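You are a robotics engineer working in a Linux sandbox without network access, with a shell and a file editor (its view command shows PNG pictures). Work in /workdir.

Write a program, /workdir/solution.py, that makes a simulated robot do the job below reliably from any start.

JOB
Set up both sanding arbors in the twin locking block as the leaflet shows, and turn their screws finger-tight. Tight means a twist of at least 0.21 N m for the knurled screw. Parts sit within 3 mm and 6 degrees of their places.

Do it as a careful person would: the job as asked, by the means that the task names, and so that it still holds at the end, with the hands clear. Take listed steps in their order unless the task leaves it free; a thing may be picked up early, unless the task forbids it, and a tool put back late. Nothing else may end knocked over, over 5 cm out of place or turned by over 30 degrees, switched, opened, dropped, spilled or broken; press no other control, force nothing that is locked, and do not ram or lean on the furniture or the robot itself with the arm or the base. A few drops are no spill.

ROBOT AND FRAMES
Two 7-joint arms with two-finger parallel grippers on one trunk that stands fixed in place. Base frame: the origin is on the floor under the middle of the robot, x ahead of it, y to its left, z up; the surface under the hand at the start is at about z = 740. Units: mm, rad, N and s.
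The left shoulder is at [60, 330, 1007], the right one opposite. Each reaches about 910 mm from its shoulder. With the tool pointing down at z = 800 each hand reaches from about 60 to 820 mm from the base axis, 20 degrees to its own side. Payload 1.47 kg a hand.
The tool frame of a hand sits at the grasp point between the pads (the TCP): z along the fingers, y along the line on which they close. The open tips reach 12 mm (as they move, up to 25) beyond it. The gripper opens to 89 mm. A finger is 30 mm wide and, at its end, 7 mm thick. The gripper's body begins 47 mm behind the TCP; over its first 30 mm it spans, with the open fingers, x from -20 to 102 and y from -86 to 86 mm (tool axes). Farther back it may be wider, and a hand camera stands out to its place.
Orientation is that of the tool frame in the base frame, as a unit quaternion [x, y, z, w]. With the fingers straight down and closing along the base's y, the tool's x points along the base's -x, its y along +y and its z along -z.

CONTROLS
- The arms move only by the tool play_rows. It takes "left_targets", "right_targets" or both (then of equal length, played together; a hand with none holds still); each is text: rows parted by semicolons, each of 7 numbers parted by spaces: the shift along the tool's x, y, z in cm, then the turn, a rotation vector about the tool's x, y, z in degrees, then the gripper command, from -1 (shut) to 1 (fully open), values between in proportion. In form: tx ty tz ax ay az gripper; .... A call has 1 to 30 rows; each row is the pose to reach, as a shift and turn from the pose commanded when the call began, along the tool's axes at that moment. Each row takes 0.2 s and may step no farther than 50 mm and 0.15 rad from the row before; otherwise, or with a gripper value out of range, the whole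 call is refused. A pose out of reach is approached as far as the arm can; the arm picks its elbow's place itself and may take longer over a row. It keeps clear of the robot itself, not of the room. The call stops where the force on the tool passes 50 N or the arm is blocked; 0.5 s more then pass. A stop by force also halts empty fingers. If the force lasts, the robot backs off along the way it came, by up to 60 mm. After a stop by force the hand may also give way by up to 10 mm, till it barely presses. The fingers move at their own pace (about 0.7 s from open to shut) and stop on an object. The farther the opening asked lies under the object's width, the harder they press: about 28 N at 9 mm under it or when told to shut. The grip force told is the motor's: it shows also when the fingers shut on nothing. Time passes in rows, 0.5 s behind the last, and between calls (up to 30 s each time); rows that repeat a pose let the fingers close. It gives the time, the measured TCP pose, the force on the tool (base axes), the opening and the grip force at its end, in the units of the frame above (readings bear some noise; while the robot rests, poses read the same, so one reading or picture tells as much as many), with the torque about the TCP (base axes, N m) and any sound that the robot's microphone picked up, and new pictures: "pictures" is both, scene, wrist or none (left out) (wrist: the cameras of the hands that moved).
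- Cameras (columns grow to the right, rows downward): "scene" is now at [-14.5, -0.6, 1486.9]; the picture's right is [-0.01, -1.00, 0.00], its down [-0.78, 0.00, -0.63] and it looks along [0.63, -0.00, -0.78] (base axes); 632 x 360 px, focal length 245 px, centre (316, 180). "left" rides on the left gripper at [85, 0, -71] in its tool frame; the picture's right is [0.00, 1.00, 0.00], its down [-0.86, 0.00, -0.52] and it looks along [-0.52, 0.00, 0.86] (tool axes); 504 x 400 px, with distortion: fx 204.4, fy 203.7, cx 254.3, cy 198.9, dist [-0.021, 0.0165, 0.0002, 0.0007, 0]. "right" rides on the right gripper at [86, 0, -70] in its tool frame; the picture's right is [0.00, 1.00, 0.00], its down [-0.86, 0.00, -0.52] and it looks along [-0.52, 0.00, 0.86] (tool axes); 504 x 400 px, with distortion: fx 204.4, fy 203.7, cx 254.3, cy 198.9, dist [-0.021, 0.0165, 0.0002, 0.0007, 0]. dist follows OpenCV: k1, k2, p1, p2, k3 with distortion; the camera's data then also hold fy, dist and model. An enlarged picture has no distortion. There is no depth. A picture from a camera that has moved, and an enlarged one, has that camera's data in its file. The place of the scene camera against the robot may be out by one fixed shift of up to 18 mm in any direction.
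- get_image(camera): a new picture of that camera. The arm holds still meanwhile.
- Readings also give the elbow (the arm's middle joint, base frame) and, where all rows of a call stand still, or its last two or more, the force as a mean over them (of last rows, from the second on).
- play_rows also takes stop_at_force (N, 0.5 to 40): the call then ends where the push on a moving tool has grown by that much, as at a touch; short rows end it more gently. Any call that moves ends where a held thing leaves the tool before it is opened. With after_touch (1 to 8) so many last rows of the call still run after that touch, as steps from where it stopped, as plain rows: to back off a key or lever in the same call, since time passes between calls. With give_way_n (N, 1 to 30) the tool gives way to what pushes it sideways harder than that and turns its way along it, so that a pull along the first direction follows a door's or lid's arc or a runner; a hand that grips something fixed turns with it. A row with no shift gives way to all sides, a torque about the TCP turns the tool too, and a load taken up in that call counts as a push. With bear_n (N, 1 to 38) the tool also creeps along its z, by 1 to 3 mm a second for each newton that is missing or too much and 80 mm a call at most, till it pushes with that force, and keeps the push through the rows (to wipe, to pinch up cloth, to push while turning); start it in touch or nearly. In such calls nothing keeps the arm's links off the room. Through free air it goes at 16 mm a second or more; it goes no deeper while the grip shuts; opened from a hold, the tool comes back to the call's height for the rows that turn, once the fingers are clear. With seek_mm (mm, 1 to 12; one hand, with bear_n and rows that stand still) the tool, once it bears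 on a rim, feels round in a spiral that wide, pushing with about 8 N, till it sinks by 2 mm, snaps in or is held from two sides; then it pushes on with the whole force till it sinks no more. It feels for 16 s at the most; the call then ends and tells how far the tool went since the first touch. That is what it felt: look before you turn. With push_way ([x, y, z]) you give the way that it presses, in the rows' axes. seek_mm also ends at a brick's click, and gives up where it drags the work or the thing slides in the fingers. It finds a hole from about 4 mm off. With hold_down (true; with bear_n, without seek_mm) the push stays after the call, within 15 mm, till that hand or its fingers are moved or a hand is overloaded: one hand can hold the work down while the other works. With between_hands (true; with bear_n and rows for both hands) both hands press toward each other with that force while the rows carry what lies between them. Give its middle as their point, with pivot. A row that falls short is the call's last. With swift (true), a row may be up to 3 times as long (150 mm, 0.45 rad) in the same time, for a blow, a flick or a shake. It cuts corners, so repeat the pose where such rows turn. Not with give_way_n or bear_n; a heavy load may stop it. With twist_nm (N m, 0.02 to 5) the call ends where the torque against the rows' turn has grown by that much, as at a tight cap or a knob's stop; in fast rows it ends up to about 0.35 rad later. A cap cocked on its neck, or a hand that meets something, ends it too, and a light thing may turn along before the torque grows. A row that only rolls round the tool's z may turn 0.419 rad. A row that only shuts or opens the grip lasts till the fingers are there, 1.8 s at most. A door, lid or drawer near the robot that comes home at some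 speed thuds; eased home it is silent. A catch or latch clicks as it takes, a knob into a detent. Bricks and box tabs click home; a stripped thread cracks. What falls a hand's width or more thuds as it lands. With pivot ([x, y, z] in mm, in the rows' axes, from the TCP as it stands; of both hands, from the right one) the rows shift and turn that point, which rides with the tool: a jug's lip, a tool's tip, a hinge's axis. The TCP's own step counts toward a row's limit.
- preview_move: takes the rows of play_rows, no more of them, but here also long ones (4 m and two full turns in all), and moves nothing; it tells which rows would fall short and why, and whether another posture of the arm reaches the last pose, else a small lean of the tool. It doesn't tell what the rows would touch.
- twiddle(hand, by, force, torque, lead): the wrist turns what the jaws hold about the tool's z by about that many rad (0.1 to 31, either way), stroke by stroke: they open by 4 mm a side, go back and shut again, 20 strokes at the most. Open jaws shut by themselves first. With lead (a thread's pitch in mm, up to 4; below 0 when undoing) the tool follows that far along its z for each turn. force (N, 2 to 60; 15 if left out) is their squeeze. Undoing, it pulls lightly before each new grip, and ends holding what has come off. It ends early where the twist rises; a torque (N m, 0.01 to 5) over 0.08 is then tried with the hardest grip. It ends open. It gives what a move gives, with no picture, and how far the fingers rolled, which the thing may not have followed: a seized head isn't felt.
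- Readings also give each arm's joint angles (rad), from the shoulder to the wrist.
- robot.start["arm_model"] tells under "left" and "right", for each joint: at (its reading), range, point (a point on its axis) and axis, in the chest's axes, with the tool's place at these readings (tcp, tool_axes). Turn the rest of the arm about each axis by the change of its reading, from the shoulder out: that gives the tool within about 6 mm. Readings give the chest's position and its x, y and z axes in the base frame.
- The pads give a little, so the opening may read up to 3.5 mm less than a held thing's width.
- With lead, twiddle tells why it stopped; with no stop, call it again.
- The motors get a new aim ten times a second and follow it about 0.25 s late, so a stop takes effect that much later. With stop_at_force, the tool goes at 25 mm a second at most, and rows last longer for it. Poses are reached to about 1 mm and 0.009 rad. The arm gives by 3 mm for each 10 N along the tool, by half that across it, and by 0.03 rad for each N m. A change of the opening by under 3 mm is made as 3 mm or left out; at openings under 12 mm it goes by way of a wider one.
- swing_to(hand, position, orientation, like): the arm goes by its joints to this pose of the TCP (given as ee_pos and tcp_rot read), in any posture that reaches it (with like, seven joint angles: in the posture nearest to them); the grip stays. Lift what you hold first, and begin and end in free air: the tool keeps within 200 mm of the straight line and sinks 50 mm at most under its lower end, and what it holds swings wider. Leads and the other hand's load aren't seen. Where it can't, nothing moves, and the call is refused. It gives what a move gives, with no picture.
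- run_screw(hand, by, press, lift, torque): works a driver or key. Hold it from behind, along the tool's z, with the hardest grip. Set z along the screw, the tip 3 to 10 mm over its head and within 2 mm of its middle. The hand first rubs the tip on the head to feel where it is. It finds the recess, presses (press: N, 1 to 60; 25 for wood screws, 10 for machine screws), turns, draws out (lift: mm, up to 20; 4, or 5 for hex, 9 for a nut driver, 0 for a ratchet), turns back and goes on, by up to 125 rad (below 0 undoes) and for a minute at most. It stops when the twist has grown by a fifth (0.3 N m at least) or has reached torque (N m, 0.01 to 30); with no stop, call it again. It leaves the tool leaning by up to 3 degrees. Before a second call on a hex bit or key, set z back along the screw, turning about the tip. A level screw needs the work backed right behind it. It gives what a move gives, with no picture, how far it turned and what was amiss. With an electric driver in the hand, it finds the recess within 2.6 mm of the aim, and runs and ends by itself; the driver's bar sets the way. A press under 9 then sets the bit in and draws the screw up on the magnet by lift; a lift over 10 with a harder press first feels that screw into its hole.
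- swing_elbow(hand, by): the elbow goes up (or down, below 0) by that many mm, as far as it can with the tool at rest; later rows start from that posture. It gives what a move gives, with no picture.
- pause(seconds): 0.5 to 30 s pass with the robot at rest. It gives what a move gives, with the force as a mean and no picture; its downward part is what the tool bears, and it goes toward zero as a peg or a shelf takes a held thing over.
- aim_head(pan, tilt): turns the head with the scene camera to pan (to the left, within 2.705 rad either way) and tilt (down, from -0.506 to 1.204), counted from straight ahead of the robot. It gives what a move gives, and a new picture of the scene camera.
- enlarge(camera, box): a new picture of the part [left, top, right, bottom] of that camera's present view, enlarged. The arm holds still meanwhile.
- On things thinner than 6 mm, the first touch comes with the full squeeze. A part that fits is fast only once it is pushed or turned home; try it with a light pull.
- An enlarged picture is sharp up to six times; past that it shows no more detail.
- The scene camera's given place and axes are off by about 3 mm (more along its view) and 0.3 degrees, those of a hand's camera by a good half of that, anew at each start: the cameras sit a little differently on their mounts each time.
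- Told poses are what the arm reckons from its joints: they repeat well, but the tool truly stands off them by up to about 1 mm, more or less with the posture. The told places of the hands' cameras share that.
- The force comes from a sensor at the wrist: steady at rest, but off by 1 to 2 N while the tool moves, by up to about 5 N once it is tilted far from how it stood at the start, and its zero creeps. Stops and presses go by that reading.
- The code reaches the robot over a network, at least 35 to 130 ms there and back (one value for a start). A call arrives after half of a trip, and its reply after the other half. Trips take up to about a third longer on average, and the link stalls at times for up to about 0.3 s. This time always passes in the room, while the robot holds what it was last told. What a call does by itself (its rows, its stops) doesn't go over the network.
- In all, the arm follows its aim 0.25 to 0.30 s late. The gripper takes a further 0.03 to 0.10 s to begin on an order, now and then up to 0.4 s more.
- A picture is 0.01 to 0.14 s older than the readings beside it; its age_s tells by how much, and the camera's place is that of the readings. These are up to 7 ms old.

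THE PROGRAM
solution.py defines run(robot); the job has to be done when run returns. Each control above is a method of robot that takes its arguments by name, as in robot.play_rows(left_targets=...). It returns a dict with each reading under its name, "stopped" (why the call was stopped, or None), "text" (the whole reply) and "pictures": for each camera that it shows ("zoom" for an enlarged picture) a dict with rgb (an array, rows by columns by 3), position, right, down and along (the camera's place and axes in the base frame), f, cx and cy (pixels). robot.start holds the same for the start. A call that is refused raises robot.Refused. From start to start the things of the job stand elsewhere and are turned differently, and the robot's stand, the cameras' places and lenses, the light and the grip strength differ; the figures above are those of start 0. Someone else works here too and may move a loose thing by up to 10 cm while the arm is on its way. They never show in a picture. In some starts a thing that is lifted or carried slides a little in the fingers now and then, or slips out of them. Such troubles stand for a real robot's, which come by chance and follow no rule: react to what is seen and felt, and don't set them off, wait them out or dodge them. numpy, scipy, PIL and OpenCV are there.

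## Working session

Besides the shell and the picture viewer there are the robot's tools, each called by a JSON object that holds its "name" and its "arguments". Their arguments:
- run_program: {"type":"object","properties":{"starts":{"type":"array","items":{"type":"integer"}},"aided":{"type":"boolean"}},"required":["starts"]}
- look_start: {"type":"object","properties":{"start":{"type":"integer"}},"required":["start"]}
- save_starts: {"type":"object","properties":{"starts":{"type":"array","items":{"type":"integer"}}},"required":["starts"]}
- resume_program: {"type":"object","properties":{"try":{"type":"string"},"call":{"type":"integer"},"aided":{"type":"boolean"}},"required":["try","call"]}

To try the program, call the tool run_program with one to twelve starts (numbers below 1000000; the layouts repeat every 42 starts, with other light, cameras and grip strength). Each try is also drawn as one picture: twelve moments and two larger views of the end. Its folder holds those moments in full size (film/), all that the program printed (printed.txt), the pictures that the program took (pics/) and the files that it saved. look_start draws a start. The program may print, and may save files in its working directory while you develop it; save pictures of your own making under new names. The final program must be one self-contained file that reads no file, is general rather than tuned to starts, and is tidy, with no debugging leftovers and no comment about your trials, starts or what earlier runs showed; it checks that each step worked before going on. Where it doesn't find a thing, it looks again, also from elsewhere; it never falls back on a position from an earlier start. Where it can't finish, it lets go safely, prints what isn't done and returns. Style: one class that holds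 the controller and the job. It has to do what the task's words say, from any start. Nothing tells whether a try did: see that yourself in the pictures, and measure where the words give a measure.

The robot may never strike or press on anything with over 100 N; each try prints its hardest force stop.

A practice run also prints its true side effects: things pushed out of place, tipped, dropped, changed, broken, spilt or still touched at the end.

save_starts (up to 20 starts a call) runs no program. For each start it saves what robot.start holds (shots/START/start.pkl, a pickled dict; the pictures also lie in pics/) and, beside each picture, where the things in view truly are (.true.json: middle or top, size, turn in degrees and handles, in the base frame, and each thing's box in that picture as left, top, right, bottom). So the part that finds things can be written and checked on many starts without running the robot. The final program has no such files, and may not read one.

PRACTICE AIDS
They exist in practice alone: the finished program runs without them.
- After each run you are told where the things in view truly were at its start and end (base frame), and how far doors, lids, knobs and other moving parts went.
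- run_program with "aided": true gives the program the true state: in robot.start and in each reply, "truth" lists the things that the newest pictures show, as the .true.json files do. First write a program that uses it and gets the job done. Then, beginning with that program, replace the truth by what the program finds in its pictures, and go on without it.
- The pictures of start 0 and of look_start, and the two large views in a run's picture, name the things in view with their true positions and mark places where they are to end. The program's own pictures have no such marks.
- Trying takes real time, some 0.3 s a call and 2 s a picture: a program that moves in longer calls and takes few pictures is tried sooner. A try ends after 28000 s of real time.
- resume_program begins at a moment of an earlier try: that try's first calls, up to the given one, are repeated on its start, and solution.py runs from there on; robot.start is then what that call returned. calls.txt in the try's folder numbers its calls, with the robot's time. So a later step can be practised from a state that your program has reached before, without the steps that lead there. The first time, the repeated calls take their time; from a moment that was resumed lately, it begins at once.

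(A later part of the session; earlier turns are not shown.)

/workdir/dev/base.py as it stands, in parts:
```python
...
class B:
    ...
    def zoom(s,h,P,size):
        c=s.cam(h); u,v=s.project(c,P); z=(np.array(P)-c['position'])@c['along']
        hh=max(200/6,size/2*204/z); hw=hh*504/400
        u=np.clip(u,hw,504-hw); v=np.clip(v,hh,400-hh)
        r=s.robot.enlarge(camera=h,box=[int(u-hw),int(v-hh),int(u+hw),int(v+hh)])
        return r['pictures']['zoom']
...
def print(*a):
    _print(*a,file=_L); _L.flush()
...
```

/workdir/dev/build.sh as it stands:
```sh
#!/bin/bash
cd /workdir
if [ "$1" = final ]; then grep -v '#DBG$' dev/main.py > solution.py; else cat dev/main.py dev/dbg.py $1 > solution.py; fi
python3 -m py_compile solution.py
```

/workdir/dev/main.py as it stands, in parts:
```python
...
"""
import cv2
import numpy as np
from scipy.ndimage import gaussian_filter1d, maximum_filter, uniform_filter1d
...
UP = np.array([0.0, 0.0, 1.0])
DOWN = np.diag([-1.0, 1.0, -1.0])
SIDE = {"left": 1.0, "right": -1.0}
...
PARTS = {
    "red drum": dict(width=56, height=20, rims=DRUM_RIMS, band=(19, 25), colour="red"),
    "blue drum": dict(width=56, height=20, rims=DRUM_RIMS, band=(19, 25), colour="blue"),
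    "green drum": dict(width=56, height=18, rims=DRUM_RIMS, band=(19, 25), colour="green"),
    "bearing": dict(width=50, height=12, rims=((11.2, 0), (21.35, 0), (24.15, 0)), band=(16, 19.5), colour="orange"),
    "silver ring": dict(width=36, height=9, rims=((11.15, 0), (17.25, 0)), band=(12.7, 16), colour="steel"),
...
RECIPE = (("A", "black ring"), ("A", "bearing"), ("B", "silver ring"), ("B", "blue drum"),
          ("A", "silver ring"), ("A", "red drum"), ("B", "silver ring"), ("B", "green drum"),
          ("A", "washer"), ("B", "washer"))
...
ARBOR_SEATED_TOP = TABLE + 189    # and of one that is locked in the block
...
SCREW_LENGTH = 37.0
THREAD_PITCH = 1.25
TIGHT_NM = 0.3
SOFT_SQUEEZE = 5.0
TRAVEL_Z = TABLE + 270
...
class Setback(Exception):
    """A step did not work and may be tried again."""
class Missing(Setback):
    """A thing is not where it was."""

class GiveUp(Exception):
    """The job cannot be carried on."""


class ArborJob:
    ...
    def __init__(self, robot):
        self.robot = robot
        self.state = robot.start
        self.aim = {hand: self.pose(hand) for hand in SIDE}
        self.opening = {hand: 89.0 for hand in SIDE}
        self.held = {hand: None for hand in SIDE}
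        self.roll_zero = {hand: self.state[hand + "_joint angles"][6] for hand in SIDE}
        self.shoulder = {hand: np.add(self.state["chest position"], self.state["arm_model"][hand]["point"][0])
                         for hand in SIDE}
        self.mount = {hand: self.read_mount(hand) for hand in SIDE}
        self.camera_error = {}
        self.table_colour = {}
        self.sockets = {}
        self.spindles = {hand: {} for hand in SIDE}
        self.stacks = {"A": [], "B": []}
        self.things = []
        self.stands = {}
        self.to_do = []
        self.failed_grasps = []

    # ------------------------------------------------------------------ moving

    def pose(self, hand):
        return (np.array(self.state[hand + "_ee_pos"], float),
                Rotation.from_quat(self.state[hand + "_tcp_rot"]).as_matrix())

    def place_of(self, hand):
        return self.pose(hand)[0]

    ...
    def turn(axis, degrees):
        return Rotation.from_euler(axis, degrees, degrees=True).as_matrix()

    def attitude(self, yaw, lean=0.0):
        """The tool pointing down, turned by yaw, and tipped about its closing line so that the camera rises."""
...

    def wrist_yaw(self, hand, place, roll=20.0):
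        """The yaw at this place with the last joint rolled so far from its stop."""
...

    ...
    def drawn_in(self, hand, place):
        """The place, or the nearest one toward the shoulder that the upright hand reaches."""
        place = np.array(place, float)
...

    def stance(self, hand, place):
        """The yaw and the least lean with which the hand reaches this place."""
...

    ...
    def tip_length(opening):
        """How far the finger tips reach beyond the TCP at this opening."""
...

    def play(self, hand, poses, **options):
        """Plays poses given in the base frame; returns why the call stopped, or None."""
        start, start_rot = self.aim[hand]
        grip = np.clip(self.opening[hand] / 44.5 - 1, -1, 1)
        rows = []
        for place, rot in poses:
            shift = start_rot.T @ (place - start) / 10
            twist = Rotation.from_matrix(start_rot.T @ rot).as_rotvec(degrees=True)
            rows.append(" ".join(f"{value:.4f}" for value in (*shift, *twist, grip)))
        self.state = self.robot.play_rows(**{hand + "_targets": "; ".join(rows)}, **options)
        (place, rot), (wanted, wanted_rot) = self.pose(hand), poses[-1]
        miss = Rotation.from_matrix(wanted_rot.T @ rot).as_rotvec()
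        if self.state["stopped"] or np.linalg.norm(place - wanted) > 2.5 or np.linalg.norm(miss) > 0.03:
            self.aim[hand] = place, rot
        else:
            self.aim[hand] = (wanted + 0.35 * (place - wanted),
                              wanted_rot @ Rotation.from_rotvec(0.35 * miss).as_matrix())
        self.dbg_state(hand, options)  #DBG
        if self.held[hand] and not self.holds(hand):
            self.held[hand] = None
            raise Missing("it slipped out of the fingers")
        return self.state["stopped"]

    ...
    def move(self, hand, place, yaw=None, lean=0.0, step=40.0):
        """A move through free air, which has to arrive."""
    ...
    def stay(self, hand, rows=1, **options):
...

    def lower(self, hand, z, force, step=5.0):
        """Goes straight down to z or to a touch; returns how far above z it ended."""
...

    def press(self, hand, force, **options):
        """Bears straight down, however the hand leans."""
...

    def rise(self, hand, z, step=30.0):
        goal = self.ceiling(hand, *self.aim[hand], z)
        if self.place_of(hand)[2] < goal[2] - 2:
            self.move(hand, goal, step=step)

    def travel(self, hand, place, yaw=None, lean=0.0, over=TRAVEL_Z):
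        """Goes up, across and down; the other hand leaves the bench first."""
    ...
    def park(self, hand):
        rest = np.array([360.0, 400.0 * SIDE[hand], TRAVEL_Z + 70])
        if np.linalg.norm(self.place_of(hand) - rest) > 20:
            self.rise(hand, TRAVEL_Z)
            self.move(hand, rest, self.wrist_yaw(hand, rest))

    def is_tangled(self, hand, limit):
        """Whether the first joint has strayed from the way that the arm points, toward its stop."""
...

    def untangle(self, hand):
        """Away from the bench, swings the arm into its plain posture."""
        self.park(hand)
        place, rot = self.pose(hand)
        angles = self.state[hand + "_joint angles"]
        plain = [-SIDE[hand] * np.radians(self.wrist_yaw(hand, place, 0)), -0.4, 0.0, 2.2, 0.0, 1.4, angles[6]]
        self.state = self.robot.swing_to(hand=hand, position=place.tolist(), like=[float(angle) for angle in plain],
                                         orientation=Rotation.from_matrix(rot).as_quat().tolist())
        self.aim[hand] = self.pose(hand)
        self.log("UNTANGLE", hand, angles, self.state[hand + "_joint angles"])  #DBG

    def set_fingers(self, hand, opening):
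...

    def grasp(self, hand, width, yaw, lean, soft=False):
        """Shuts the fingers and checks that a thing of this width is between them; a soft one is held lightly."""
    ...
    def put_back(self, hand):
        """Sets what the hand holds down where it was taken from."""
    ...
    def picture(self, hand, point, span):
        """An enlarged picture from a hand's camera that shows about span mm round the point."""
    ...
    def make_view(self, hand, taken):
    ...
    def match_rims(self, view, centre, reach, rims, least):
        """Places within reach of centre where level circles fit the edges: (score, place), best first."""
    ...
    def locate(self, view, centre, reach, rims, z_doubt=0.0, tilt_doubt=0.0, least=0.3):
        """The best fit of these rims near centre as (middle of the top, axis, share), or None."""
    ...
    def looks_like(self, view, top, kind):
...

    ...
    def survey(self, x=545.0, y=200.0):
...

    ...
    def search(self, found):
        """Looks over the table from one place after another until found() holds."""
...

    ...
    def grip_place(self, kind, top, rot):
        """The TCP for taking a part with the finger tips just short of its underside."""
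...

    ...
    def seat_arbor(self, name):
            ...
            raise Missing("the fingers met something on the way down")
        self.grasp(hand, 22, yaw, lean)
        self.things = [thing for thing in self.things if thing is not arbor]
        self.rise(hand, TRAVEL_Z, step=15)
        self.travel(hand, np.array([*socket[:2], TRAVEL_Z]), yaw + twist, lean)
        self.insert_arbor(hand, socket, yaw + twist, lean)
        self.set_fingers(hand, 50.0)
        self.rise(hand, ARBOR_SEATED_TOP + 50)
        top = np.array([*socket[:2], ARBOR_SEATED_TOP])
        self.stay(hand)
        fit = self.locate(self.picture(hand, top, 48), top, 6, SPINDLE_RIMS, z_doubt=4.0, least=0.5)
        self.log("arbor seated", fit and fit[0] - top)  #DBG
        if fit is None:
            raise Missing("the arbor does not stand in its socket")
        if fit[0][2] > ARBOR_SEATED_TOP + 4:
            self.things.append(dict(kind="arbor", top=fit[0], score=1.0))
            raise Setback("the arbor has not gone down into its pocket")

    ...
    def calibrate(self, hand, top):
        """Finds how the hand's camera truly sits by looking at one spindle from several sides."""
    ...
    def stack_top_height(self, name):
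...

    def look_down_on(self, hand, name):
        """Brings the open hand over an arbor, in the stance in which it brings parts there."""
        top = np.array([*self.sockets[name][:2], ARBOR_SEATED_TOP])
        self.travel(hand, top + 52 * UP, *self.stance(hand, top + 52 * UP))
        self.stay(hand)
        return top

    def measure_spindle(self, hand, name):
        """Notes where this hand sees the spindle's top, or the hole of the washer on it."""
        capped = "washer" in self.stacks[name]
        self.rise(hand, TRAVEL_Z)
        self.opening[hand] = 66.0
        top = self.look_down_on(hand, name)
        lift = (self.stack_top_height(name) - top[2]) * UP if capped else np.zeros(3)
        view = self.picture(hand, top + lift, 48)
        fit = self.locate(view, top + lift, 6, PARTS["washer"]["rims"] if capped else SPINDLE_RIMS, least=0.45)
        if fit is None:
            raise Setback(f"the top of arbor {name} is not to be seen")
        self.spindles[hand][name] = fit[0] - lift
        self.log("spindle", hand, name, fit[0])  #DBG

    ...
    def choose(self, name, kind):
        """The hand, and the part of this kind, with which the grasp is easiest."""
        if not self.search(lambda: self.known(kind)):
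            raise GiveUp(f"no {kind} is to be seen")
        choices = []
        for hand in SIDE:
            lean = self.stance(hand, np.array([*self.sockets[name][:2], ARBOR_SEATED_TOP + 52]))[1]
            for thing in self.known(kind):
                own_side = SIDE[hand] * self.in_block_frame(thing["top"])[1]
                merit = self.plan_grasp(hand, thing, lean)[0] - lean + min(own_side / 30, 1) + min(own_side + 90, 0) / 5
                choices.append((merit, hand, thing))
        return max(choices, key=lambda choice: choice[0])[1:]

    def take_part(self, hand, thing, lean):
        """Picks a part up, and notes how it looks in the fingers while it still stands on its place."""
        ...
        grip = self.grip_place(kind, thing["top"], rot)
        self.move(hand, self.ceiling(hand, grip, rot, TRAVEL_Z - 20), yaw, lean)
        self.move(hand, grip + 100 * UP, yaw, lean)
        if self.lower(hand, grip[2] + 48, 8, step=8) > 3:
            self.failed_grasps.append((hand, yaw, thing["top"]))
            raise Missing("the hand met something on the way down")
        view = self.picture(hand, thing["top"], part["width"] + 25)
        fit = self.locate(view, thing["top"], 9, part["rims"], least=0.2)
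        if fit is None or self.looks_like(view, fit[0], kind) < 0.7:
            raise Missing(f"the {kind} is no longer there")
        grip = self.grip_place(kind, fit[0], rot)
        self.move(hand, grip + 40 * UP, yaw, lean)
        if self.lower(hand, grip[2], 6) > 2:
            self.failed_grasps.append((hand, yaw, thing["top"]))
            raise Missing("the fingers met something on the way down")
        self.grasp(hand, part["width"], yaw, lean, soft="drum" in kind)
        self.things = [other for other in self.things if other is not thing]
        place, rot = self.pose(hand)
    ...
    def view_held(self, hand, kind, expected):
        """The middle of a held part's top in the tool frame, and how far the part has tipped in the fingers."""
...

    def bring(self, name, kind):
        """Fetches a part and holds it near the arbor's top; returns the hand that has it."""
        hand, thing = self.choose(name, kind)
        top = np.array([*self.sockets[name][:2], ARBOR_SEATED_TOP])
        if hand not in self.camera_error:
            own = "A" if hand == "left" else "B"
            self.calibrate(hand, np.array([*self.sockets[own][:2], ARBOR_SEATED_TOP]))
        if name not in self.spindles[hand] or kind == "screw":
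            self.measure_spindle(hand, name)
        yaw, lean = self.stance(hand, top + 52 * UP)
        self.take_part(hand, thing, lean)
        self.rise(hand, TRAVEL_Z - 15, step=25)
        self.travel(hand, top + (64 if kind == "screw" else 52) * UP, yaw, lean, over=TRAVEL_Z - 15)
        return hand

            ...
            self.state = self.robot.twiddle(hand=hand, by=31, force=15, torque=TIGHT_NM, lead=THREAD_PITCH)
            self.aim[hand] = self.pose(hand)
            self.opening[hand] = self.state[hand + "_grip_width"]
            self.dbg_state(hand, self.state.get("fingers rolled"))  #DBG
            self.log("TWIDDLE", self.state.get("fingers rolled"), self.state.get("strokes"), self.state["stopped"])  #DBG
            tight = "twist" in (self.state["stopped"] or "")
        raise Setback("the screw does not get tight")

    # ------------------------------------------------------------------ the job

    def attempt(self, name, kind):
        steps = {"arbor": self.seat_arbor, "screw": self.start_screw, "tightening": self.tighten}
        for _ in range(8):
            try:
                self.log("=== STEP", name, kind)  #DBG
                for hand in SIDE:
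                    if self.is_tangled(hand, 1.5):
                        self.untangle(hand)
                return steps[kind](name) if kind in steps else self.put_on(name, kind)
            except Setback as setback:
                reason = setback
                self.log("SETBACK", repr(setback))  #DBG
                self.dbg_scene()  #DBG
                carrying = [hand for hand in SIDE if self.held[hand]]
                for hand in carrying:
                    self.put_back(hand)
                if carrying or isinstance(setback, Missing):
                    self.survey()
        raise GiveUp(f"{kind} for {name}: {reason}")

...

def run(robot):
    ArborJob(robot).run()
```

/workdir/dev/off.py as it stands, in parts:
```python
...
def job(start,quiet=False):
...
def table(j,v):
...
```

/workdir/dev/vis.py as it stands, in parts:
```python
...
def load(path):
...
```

View /tmp/m.png

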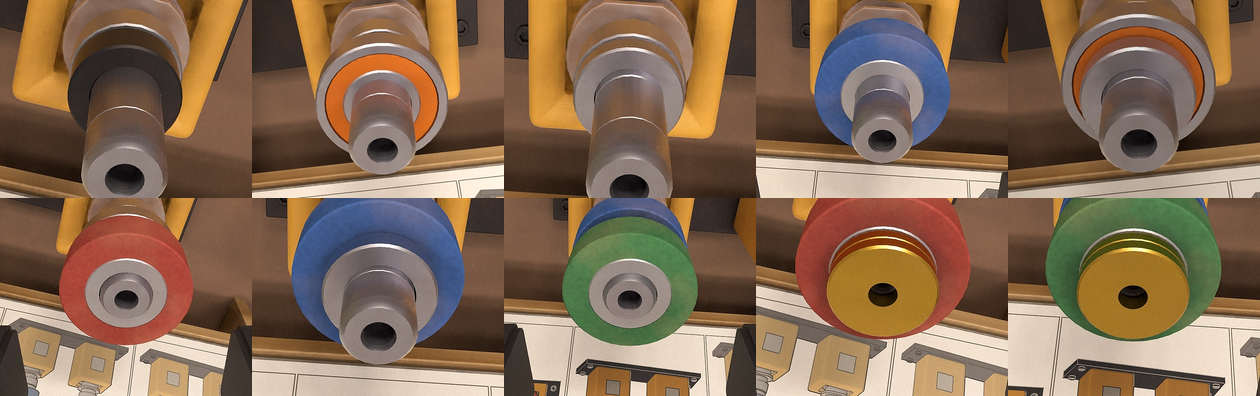

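```bash
cd /workdir && cat > /tmp/t.py <<'E'
import sys; sys.path.insert(0,'/workdir/dev')
from off import *
j=job(9,True) if os.path.exists('/workdir/shots/9/start.pkl') else None
fs=sorted(glob.glob('/workdir/runs/012_start9/pics/*zoom.png'),key=lambda p:int(os.path.basename(p).split('_')[0]))
j.camera_error={'left':np.r_[1.45,-.74,.58,np.radians([-.04,-.23,.02])],'right':np.r_[1.39,.19,-1.44,np.radians([-.14,-.09,0])]}
for h,n in (('left',1),('right',2)): table(j,j.make_view(h,load(fs[n-1])))
sp={'A':np.array([598,49.1]),'B':np.array([597.6,-82.9])}
hands='right left right right left right right right right right'.split()
def scan(view,name,kind):
    part=PARTS[kind]; seat=j.stack_top_height(name); out=[]
    for gap in np.arange(-2, ARBOR_SEATED_TOP+3-seat, 0.5):
        c=np.array([*sp[name],seat+part['height']+gap])
        m=j.match_rims(view,c,0.6,part['rims'],-1)
        if m: out.append((round(m[0][0],2),gap,round(j.looks_like(view,m[0][1],kind),2)))
    out.sort(reverse=True); best=out[0]
    return best,[o for o in out if abs(o[1]-best[1])>3][:1]
for i,((name,kind),n,h) in enumerate(zip(RECIPE,(30,41,47,52,57,62,67,72,77,82),hands)):
    v=j.make_view(h,load(fs[n-1])); t=time.time()
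    print(name,kind,scan(v,name,kind),round(time.time()-t,1)); j.stacks[name].append(kind)
    nxt=[k for a,k in RECIPE[i+1:] if a==name][:1]
    if nxt: print('     neg',nxt[0],scan(v,name,nxt[0]))
E
python3 /tmp/t.py
```

```text
A black ring ((0.48, 1.5, 0.75), [(0.29, 15.5, 0.54)]) 1.6
     neg bearing ((0.15, -1.5, 0.17), [(0.11, 13.5, 0.08)])
A bearing ((0.61, 5.0, 0.75), [(0.27, 17.0, 0.25)]) 1.1
     neg silver ring ((0.33, 7.5, 0.42), [(0.29, 3.5, 0.42)])
B silver ring ((0.46, 1.5, 0.67), [(0.18, 47.5, 0.0)]) 0.9
     neg blue drum ((0.18, 27.5, 0.0), [(0.14, -1.0, 0.0)])
B blue drum ((0.48, 0.0, 0.79), [(0.3, 28.5, 0.21)]) 0.7
     neg silver ring ((0.3, 19.5, 0.33), [(0.3, 5.0, 0.62)])
A silver ring ((0.41, -0.5, 0.88), [(0.27, 20.5, 0.29)]) 0.5
     neg red drum ((0.25, 0.0, 0.0), [])
A red drum ((0.71, -0.5, 1.0), []) 0.4Traceback (most recent call last):
  File "/tmp/t.py", line 21, in <module>
    if nxt: print('     neg',nxt[0],scan(v,name,nxt[0]))
                                    ~~~~^^^^^^^^^^^^^^^
  File "/tmp/t.py", line 15, in scan
    out.sort(reverse=True); best=out[0]
                                 ~~~^^^
IndexError: list index out of range
```

```bash
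cd /workdir && grep -n "^\[20[0-9]\]\|^\[21[0-7]\]\|^\[23[0-8]\]" runs/012_start9/log.txt | grep -v "  \. [lr]" | cut -c1-330
```

```text
213:[201]   . pic 31 left
214:[201] locate [597.85  48.87 929.  ] -> (array([598.18,  48.96, 929.  ]), array([-0.,  0.,  1.]), 0.7774670819441477) [0.75]
215:[201] spindle left A [598.18  48.96 929.  ]
218:[204]   . pic 32 left
219:[204] stock [('bearing', [447.0, 148.0], 0.99), ('silver ring', [451.0, 47.0], 0.99), ('washer', [519.0, 110.0], 0.97), ('washer', [483.0, -6.0], 0.4)]
220:[204] plan bearing left 12.0 -5.18 0.0 64
224:[210]   . pic 33 left
225:[210] locate [447.4 148.  752. ] -> None []
226:[210] SETBACK Missing('the bearing is no longer there')
229:[215]   . pic 35 left
231:[217]   . pic 36 right
232:[217] stock [('bearing', [503.0, 158.0], 0.99), ('silver ring', [451.0, 47.0], 0.99), ('washer', [519.0, 110.0], 0.99), ('washer', [486.0, -18.0], 0.99)]
233:[217] stock [('red drum', [419.0, -300.0], 0.99), ('blue drum', [442.0, -210.0], 0.99), ('green drum', [539.0, -318.0], 0.99), ('silver ring', [403.0, -62.0], 0.99), ('silver ring', [449.0, 48.0], 0.99), ('washer', [483.0, -17.0], 0.99), ('silver ring', [571.0, -198.0], 0.98), ('screw', [695.0, -335.0], 0.67), ('screw', [702
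234:[217] === STEP A bearing
243:[233]   . pic 38 left
244:[233] locate [503.4 157.6 752. ] -> (array([502.54, 157.17, 752.  ]), array([-0., -0.,  1.]), 0.4097222222222222) [0.94]
248:[238] grasp 50 50.0 27.3
```

```bash
cd /workdir && cp dev/main.py dev/main_v2.py && cat > /tmp/ed.py <<'E'
import re
s=open('/workdir/dev/main.py').read()
def sub(a,b):
    global s
    assert s.count(a)==1,(s.count(a),a)
    s=s.replace(a,b)
def rep(start,end,new):
    global s
    i=s.index(start); j=s.index(end,i)
    s=s[:i]+new+s[j:]
def done(): open('/workdir/dev/main.py','w').write(s)
E
cat > /tmp/e1.py <<'E'
exec(open('/tmp/ed.py').read())
sub('''class GiveUp(Exception):''','''class Slipped(Missing):
    """A thing has left the fingers."""


class GiveUp(Exception):''')
sub('''            raise Missing("it slipped out of the fingers")''','''            raise Slipped("it slipped out of the fingers")''')
sub('''    def rise(self, hand, z, step=30.0):''','''    def swivel(self, hand, axis, degrees, **options):
        """Turns the hand about the upright axis through this point."""
        place, rot = self.aim[hand]
        turns = [self.turn("z", angle) for angle in np.linspace(0, degrees, int(abs(degrees) / 4) + 2)[1:]]
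        return self.play(hand, [(axis + turn @ (place - axis), turn @ rot) for turn in turns], **options)

    def rise(self, hand, z, step=30.0):''')
sub('''        if fit is None or self.looks_like(view, fit[0], kind) < 0.7:
''','''        if fit is None or max(fit[2], self.looks_like(view, fit[0], kind)) < 0.5:
''')
rep('''    def bring(self, name, kind):''','''    # ------------------------------------------------------------------ the job''','''    def fetch(self, name, kind):
        """Picks up a part for this arbor; returns the hand that has it."""
        hand, thing = self.choose(name, kind)
        if hand not in self.camera_error:
            self.calibrate(hand, self.arbor_top("A" if hand == "left" else "B"))
        if name not in self.spindles[hand] or kind == "screw":
            self.measure_spindle(hand, name)
        self.take_part(hand, thing, self.arbor_stance(hand, name)[1])
        return hand

    def line_up(self, hand, name, kind, mouth, length):
        """Brings the held part's lower end just over the mouth; returns the TCP's height over that end."""
        held = self.held[hand]
        yaw, lean = self.arbor_stance(hand, name)
        self.rise(hand, TRAVEL_Z - 15, step=25)
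        self.travel(hand, self.arbor_top(name) + (64 if kind == "screw" else 52) * UP, yaw, lean, over=TRAVEL_Z - 15)
        seen, tipped = self.view_held(hand, kind, held["seen"])
        tipped -= held["tipped"]
        self.log("moved in hand", seen - held["seen"], tipped)  #DBG
        if np.linalg.norm(seen - held["seen"]) < 0.8 and abs(tipped) < 1.5:
            seen, tipped = held["seen"], 0.0
        end = self.attitude(yaw, lean - tipped) @ (seen - held["bias"]) - length * UP
        self.move(hand, mouth - end + 7 * UP, yaw, lean - tipped, step=20)
        return -end[2]

    def slide_on(self, hand, name, kind):
        """Lowers the held part down the spindle; feels for the way in, and turns the part where it binds."""
        spindle, seat = self.spindles[hand][name], self.stack_top_height(name)
        seated = seat + self.line_up(hand, name, kind, spindle, PARTS[kind]["height"])
        entered = max(1.5, ARBOR_SEATED_TOP - 7 - seat)
        gap = self.lower(hand, seated - 1.5, 7) - 1.5
        self.log("left", gap)  #DBG
        for _ in range(2):
            if gap > entered:
                self.press(hand, 7, seek_mm=3)
                gap = self.place_of(hand)[2] - seated
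                self.log("left after seek", gap)  #DBG
        if gap > entered + 1:
            raise Setback(f"the {kind} does not go onto the spindle")
        for twist in (15, 8, 15, 8):
            if gap > 2 and kind != "washer":
                self.swivel(hand, spindle, SIDE[hand] * twist)
                gap = self.lower(hand, seated - 1.5, 8, step=3) - 1.5
                self.log("left after twist", gap)  #DBG

    def press_home(self, hand, name, kind):
        """Sets the finger tips on the newest part, either side of the spindle, and feels that it is down."""
        spindle = self.spindles[hand][name]
        top = self.stack_top_height(name) + PARTS[kind]["height"]
        yaw, lean = self.arbor_stance(hand, name)
        self.opening[hand] = 27.0
        rot, tip = self.attitude(yaw, lean), self.tip_length(27.0)
        tips = np.array([*(tip * rot[:2, 2]), tip * rot[2, 2] - 15 * abs(rot[2, 0])])
        self.travel(hand, spindle + 26 * UP - tips, yaw, lean)
        self.stay(hand)
        gap = self.lower(hand, top - tips[2] - 5, 5) - 5
        self.log("touch", kind, gap, self.state[hand + "_ft_force"])  #DBG
        for force in (12, 24, 36, 36, 36):
            if gap > 1.2:
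                self.press(hand, force)
                gap = self.place_of(hand)[2] + tips[2] - top
                self.log("pressed", force, gap)  #DBG
        self.rise(hand, ARBOR_SEATED_TOP + 52, step=20)
        if gap < -3.5:
            raise Missing(f"the {kind} is not on the spindle")
        if gap > 2.5:
            raise GiveUp(f"the {kind} is stuck on arbor {name}")

    def check_washer(self, hand, name):
        top = np.array([*self.spindles[hand][name][:2], self.stack_top_height(name) + PARTS["washer"]["height"]])
        self.look_down_on(hand, name)
        view = self.picture(hand, top, 60)
        fit = self.locate(view, top, 12, PARTS["washer"]["rims"], least=0.4)
        self.log("washer", fit and fit[0] - top)  #DBG
        if fit is None or np.linalg.norm(fit[0] - top) > 2.0:
            raise Missing("the washer is not on the spindle")

    def put_on(self, name, kind):
        hand = self.fetch(name, kind)
        with suppress(Slipped):
            self.slide_on(hand, name, kind)
        self.set_fingers(hand, PARTS[kind]["width"] + 12)
        self.rise(hand, ARBOR_SEATED_TOP + 52, step=20)
        if kind == "washer":
            self.check_washer(hand, name)
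        else:
            self.press_home(hand, name, kind)
        self.stacks[name].append(kind)

    # ------------------------------------------------------------------- screws

    def start_screw(self, name):
        """Stands a screw in the arbor's threaded hole."""
        hand = self.fetch(name, "screw")
        washer = np.array([*self.spindles[hand][name][:2], self.stack_top_height(name)])
        with suppress(Slipped):
            touching = washer[2] + self.line_up(hand, name, "screw", washer, SCREW_LENGTH)
            depth = 16 - self.lower(hand, touching - 16, 5, step=3)
            self.log("screw depth", depth)  #DBG
            for _ in range(2):
                if depth < 10:
                    self.press(hand, 6, seek_mm=3)
                    depth = touching - self.place_of(hand)[2]
                    self.log("screw depth after seek", depth)  #DBG
            if depth < 8:
                raise Setback("the screw does not go into its hole")
        self.set_fingers(hand, 42.0)
        self.rise(hand, washer[2] + 70, step=15)

    def find_screw_head(self, hand, name, yaw, height):
        """The middle of the head of the screw in this arbor, about so high over the washer, or None."""
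        top = np.array([*self.sockets[name][:2], self.stack_top_height(name) + height])
        self.rise(hand, top[2] + 45, step=15)
        self.opening[hand] = 44.0
        self.travel(hand, self.drawn_in(hand, top + 45 * UP), yaw, over=max(top[2] + 45, TRAVEL_Z - 10))
        self.stay(hand)
        view = self.picture(hand, top, 55)
        fit = self.locate(view, top, 4, PARTS["screw"]["rims"], z_doubt=4.0, least=0.2)
        self.log("screw top", fit and fit[0] - top + height * UP, fit and self.looks_like(view, fit[0], "screw"))  #DBG
        return fit[0] if fit and self.looks_like(view, fit[0], "screw") > 0.4 else None

    def firm_up(self, hand, top, yaw):
        """Turns the screw on with the full grip, step by step; returns the twist that it then takes, in N m."""
        self.grasp(hand, PARTS["screw"]["width"], yaw, 0.0)
        self.held[hand] = None
        twists = []
        while len(twists) < 6 and (len(twists) < 2 or min(twists[-2:]) < FIRM_NM):
            self.swivel(hand, top, -12)
            twists.append(abs(self.state[hand + "_torque"][2]))
        self.set_fingers(hand, 44.0)
        self.log("FIRM", twists)  #DBG
        return sorted(twists)[-2]

    def fasten(self, name):
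        """Starts a screw unless one is there, runs it down and makes it finger-tight."""
        hand = "left" if name == "A" else "right"
        washer = self.stack_top_height(name)
        yaw = self.wrist_yaw(hand, self.sockets[name], 100)
        if name not in self.screw_heights:
            self.start_screw(name)
            self.screw_heights[name] = SCREW_LENGTH - 12
        snug = False
        for _ in range(10):
            top = self.find_screw_head(hand, name, yaw, self.screw_heights[name])
            if top is None:
                del self.screw_heights[name]
                raise Missing("the screw is not in the arbor")
            self.screw_heights[name] = top[2] - washer
            grip = self.grip_place("screw", top, DOWN)
            self.move(hand, grip + 25 * UP, yaw)
            self.lower(hand, grip[2], 6)
            if snug and self.firm_up(hand, top, yaw) > TIGHT_NM:
                if self.screw_heights[name] > PARTS["screw"]["height"] + 3.5:
                    raise GiveUp(f"the screw of arbor {name} is tight before its head is down")
                return self.rise(hand, TRAVEL_Z, step=15)
            self.state = self.robot.twiddle(hand=hand, by=31, force=15, torque=FIRM_NM, lead=THREAD_PITCH)
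            self.aim[hand], self.opening[hand] = self.pose(hand), self.state[hand + "_grip_width"]
            self.dbg_state(hand, self.state.get("fingers rolled"))  #DBG
            self.log("TWIDDLE", self.state.get("fingers rolled"), self.state.get("strokes"), self.state["stopped"])  #DBG
            snug = bool(self.state["stopped"])
        raise Setback("the screw does not get tight")

''')
rep('''    def attempt(self, name, kind):''','''def run(robot):''','''    def recover(self, setback):
        """Sets down what is still held, and looks over the table again if things may lie elsewhere now."""
        carrying = [hand for hand in SIDE if self.held[hand]]
        for hand in carrying:
            self.put_back(hand)
        if carrying or isinstance(setback, Missing):
            self.survey()

    def attempt(self, name, kind):
        setback = None
        for _ in range(8):
            try:
                self.recover(setback)
                self.log("=== STEP", name, kind)  #DBG
                for hand in SIDE:
                    if self.is_tangled(hand, 1.5):
                        self.untangle(hand)
                if kind == "arbor":
                    return self.seat_arbor(name)
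                return self.fasten(name) if kind == "screw" else self.put_on(name, kind)
            except (Setback, self.robot.Refused) as trouble:
                setback = trouble
                self.log("SETBACK", repr(setback))  #DBG
                self.dbg_scene()  #DBG
        raise GiveUp(f"the {kind} for arbor {name}: {setback}")

    def stand_clear(self):
        for hand in SIDE:
            with suppress(Setback, self.robot.Refused):
                if self.held[hand]:
                    self.put_back(hand)
                self.park(hand)

    def run(self):
        self.to_do = [("B", "arbor"), ("A", "arbor"), *RECIPE, ("A", "screw"), ("B", "screw")]
        try:
            for hand in SIDE:
                self.untangle(hand)
            if not self.search(lambda: self.sockets):
                raise GiveUp("the locking block is not to be seen")
            while self.to_do:
                self.attempt(*self.to_do[0])
                self.to_do.pop(0)
        except (GiveUp, Setback, self.robot.Refused) as trouble:
            print(f"Stopped: {trouble}. Not done: " + ", ".join(f"{kind} on {name}" for name, kind in self.to_do))
        self.stand_clear()
        self.dbg_scene()  #DBG


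''')
sub('''import cv2
''','''from contextlib import suppress

import cv2
''')
sub('TIGHT_NM = 0.3\n','TIGHT_NM = 0.27                   # the job asks for 0.21; the rest allows for the wrist sensor\nFIRM_NM = 0.34\n')
sub('''        self.failed_grasps = []
''','''        self.failed_grasps = []
        self.screw_heights = {}
''')
rep('''    def look_down_on(self, hand, name):''','''    def measure_spindle''','''    def arbor_top(self, name):
        return np.array([*self.sockets[name][:2], ARBOR_SEATED_TOP])

    def arbor_stance(self, hand, name):
        """The yaw and lean with which the hand brings parts to this arbor."""
        return self.stance(hand, self.arbor_top(name) + 52 * UP)

    def look_down_on(self, hand, name):
        self.rise(hand, ARBOR_SEATED_TOP + 52)
        self.opening[hand] = 66.0
        self.travel(hand, self.arbor_top(name) + 52 * UP, *self.arbor_stance(hand, name))
        self.stay(hand)

''')
sub('''        self.rise(hand, TRAVEL_Z)
        self.opening[hand] = 66.0
        top = self.look_down_on(hand, name)
''','''        top = self.arbor_top(name)
        self.look_down_on(hand, name)
''')
sub('''            lean = self.stance(hand, np.array([*self.sockets[name][:2], ARBOR_SEATED_TOP + 52]))[1]
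''','''            lean = self.arbor_stance(hand, name)[1]
''')
sub('''        top = np.array([*socket[:2], ARBOR_SEATED_TOP])
        self.stay(hand)
''','''        top = self.arbor_top(name)
        self.stay(hand)
''')
sub('''        self.state = self.robot.swing_to(hand=hand, position=place.tolist(), like=[float(angle) for angle in plain],
                                         orientation=Rotation.from_matrix(rot).as_quat().tolist())
''','''        with suppress(self.robot.Refused):
            self.state = self.robot.swing_to(hand=hand, position=place.tolist(), like=np.array(plain).tolist(),
                                             orientation=Rotation.from_matrix(rot).as_quat().tolist())
''')
done()
E
python3 /tmp/e1.py && dev/build.sh && echo ok
```

```text
ok
```

```bash
cd /workdir && cat > /tmp/e1.py <<'E'
exec(open('/tmp/ed.py').read())
rep('''    def find_screw_head(''','''    def firm_up''','''    def find_screw_head(self, hand, name):
        """The middle of the head of the screw in this arbor, or None."""
        top = np.array([*self.sockets[name][:2], self.stack_top_height(name) + self.screw_heights[name]])
        self.rise(hand, top[2] + 45, step=15)
        self.opening[hand] = 44.0
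        for roll in (100, 40):
            self.travel(hand, self.drawn_in(hand, top + 45 * UP), self.wrist_yaw(hand, top, roll), over=top[2] + 45)
            self.stay(hand)
            view = self.picture(hand, top, 55)
            fit = self.locate(view, top, 4, PARTS["screw"]["rims"], z_doubt=4.0, least=0.2)
            self.log("screw top", fit and fit[0] - top + self.screw_heights[name] * UP, fit and self.looks_like(view, fit[0], "screw"))  #DBG
            if fit and self.looks_like(view, fit[0], "screw") > 0.4:
                self.screw_heights[name] = fit[0][2] - self.stack_top_height(name)
                return fit[0]
        return None

''')
rep('''        washer = self.stack_top_height(name)
        yaw = self.wrist_yaw(hand, self.sockets[name], 100)''','''            grip = self.grip_place("screw"''','''        yaw = self.wrist_yaw(hand, self.sockets[name], 100)
        if name not in self.screw_heights or self.find_screw_head(hand, name) is None:
            self.start_screw(name)
            self.screw_heights[name] = SCREW_LENGTH - 12
        snug = False
        for _ in range(10):
            top = self.find_screw_head(hand, name)
            if top is None:
                raise Missing("the screw is not in the arbor")
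''')
done()
E
python3 /tmp/e1.py && dev/build.sh
```

```text
(no output)
```

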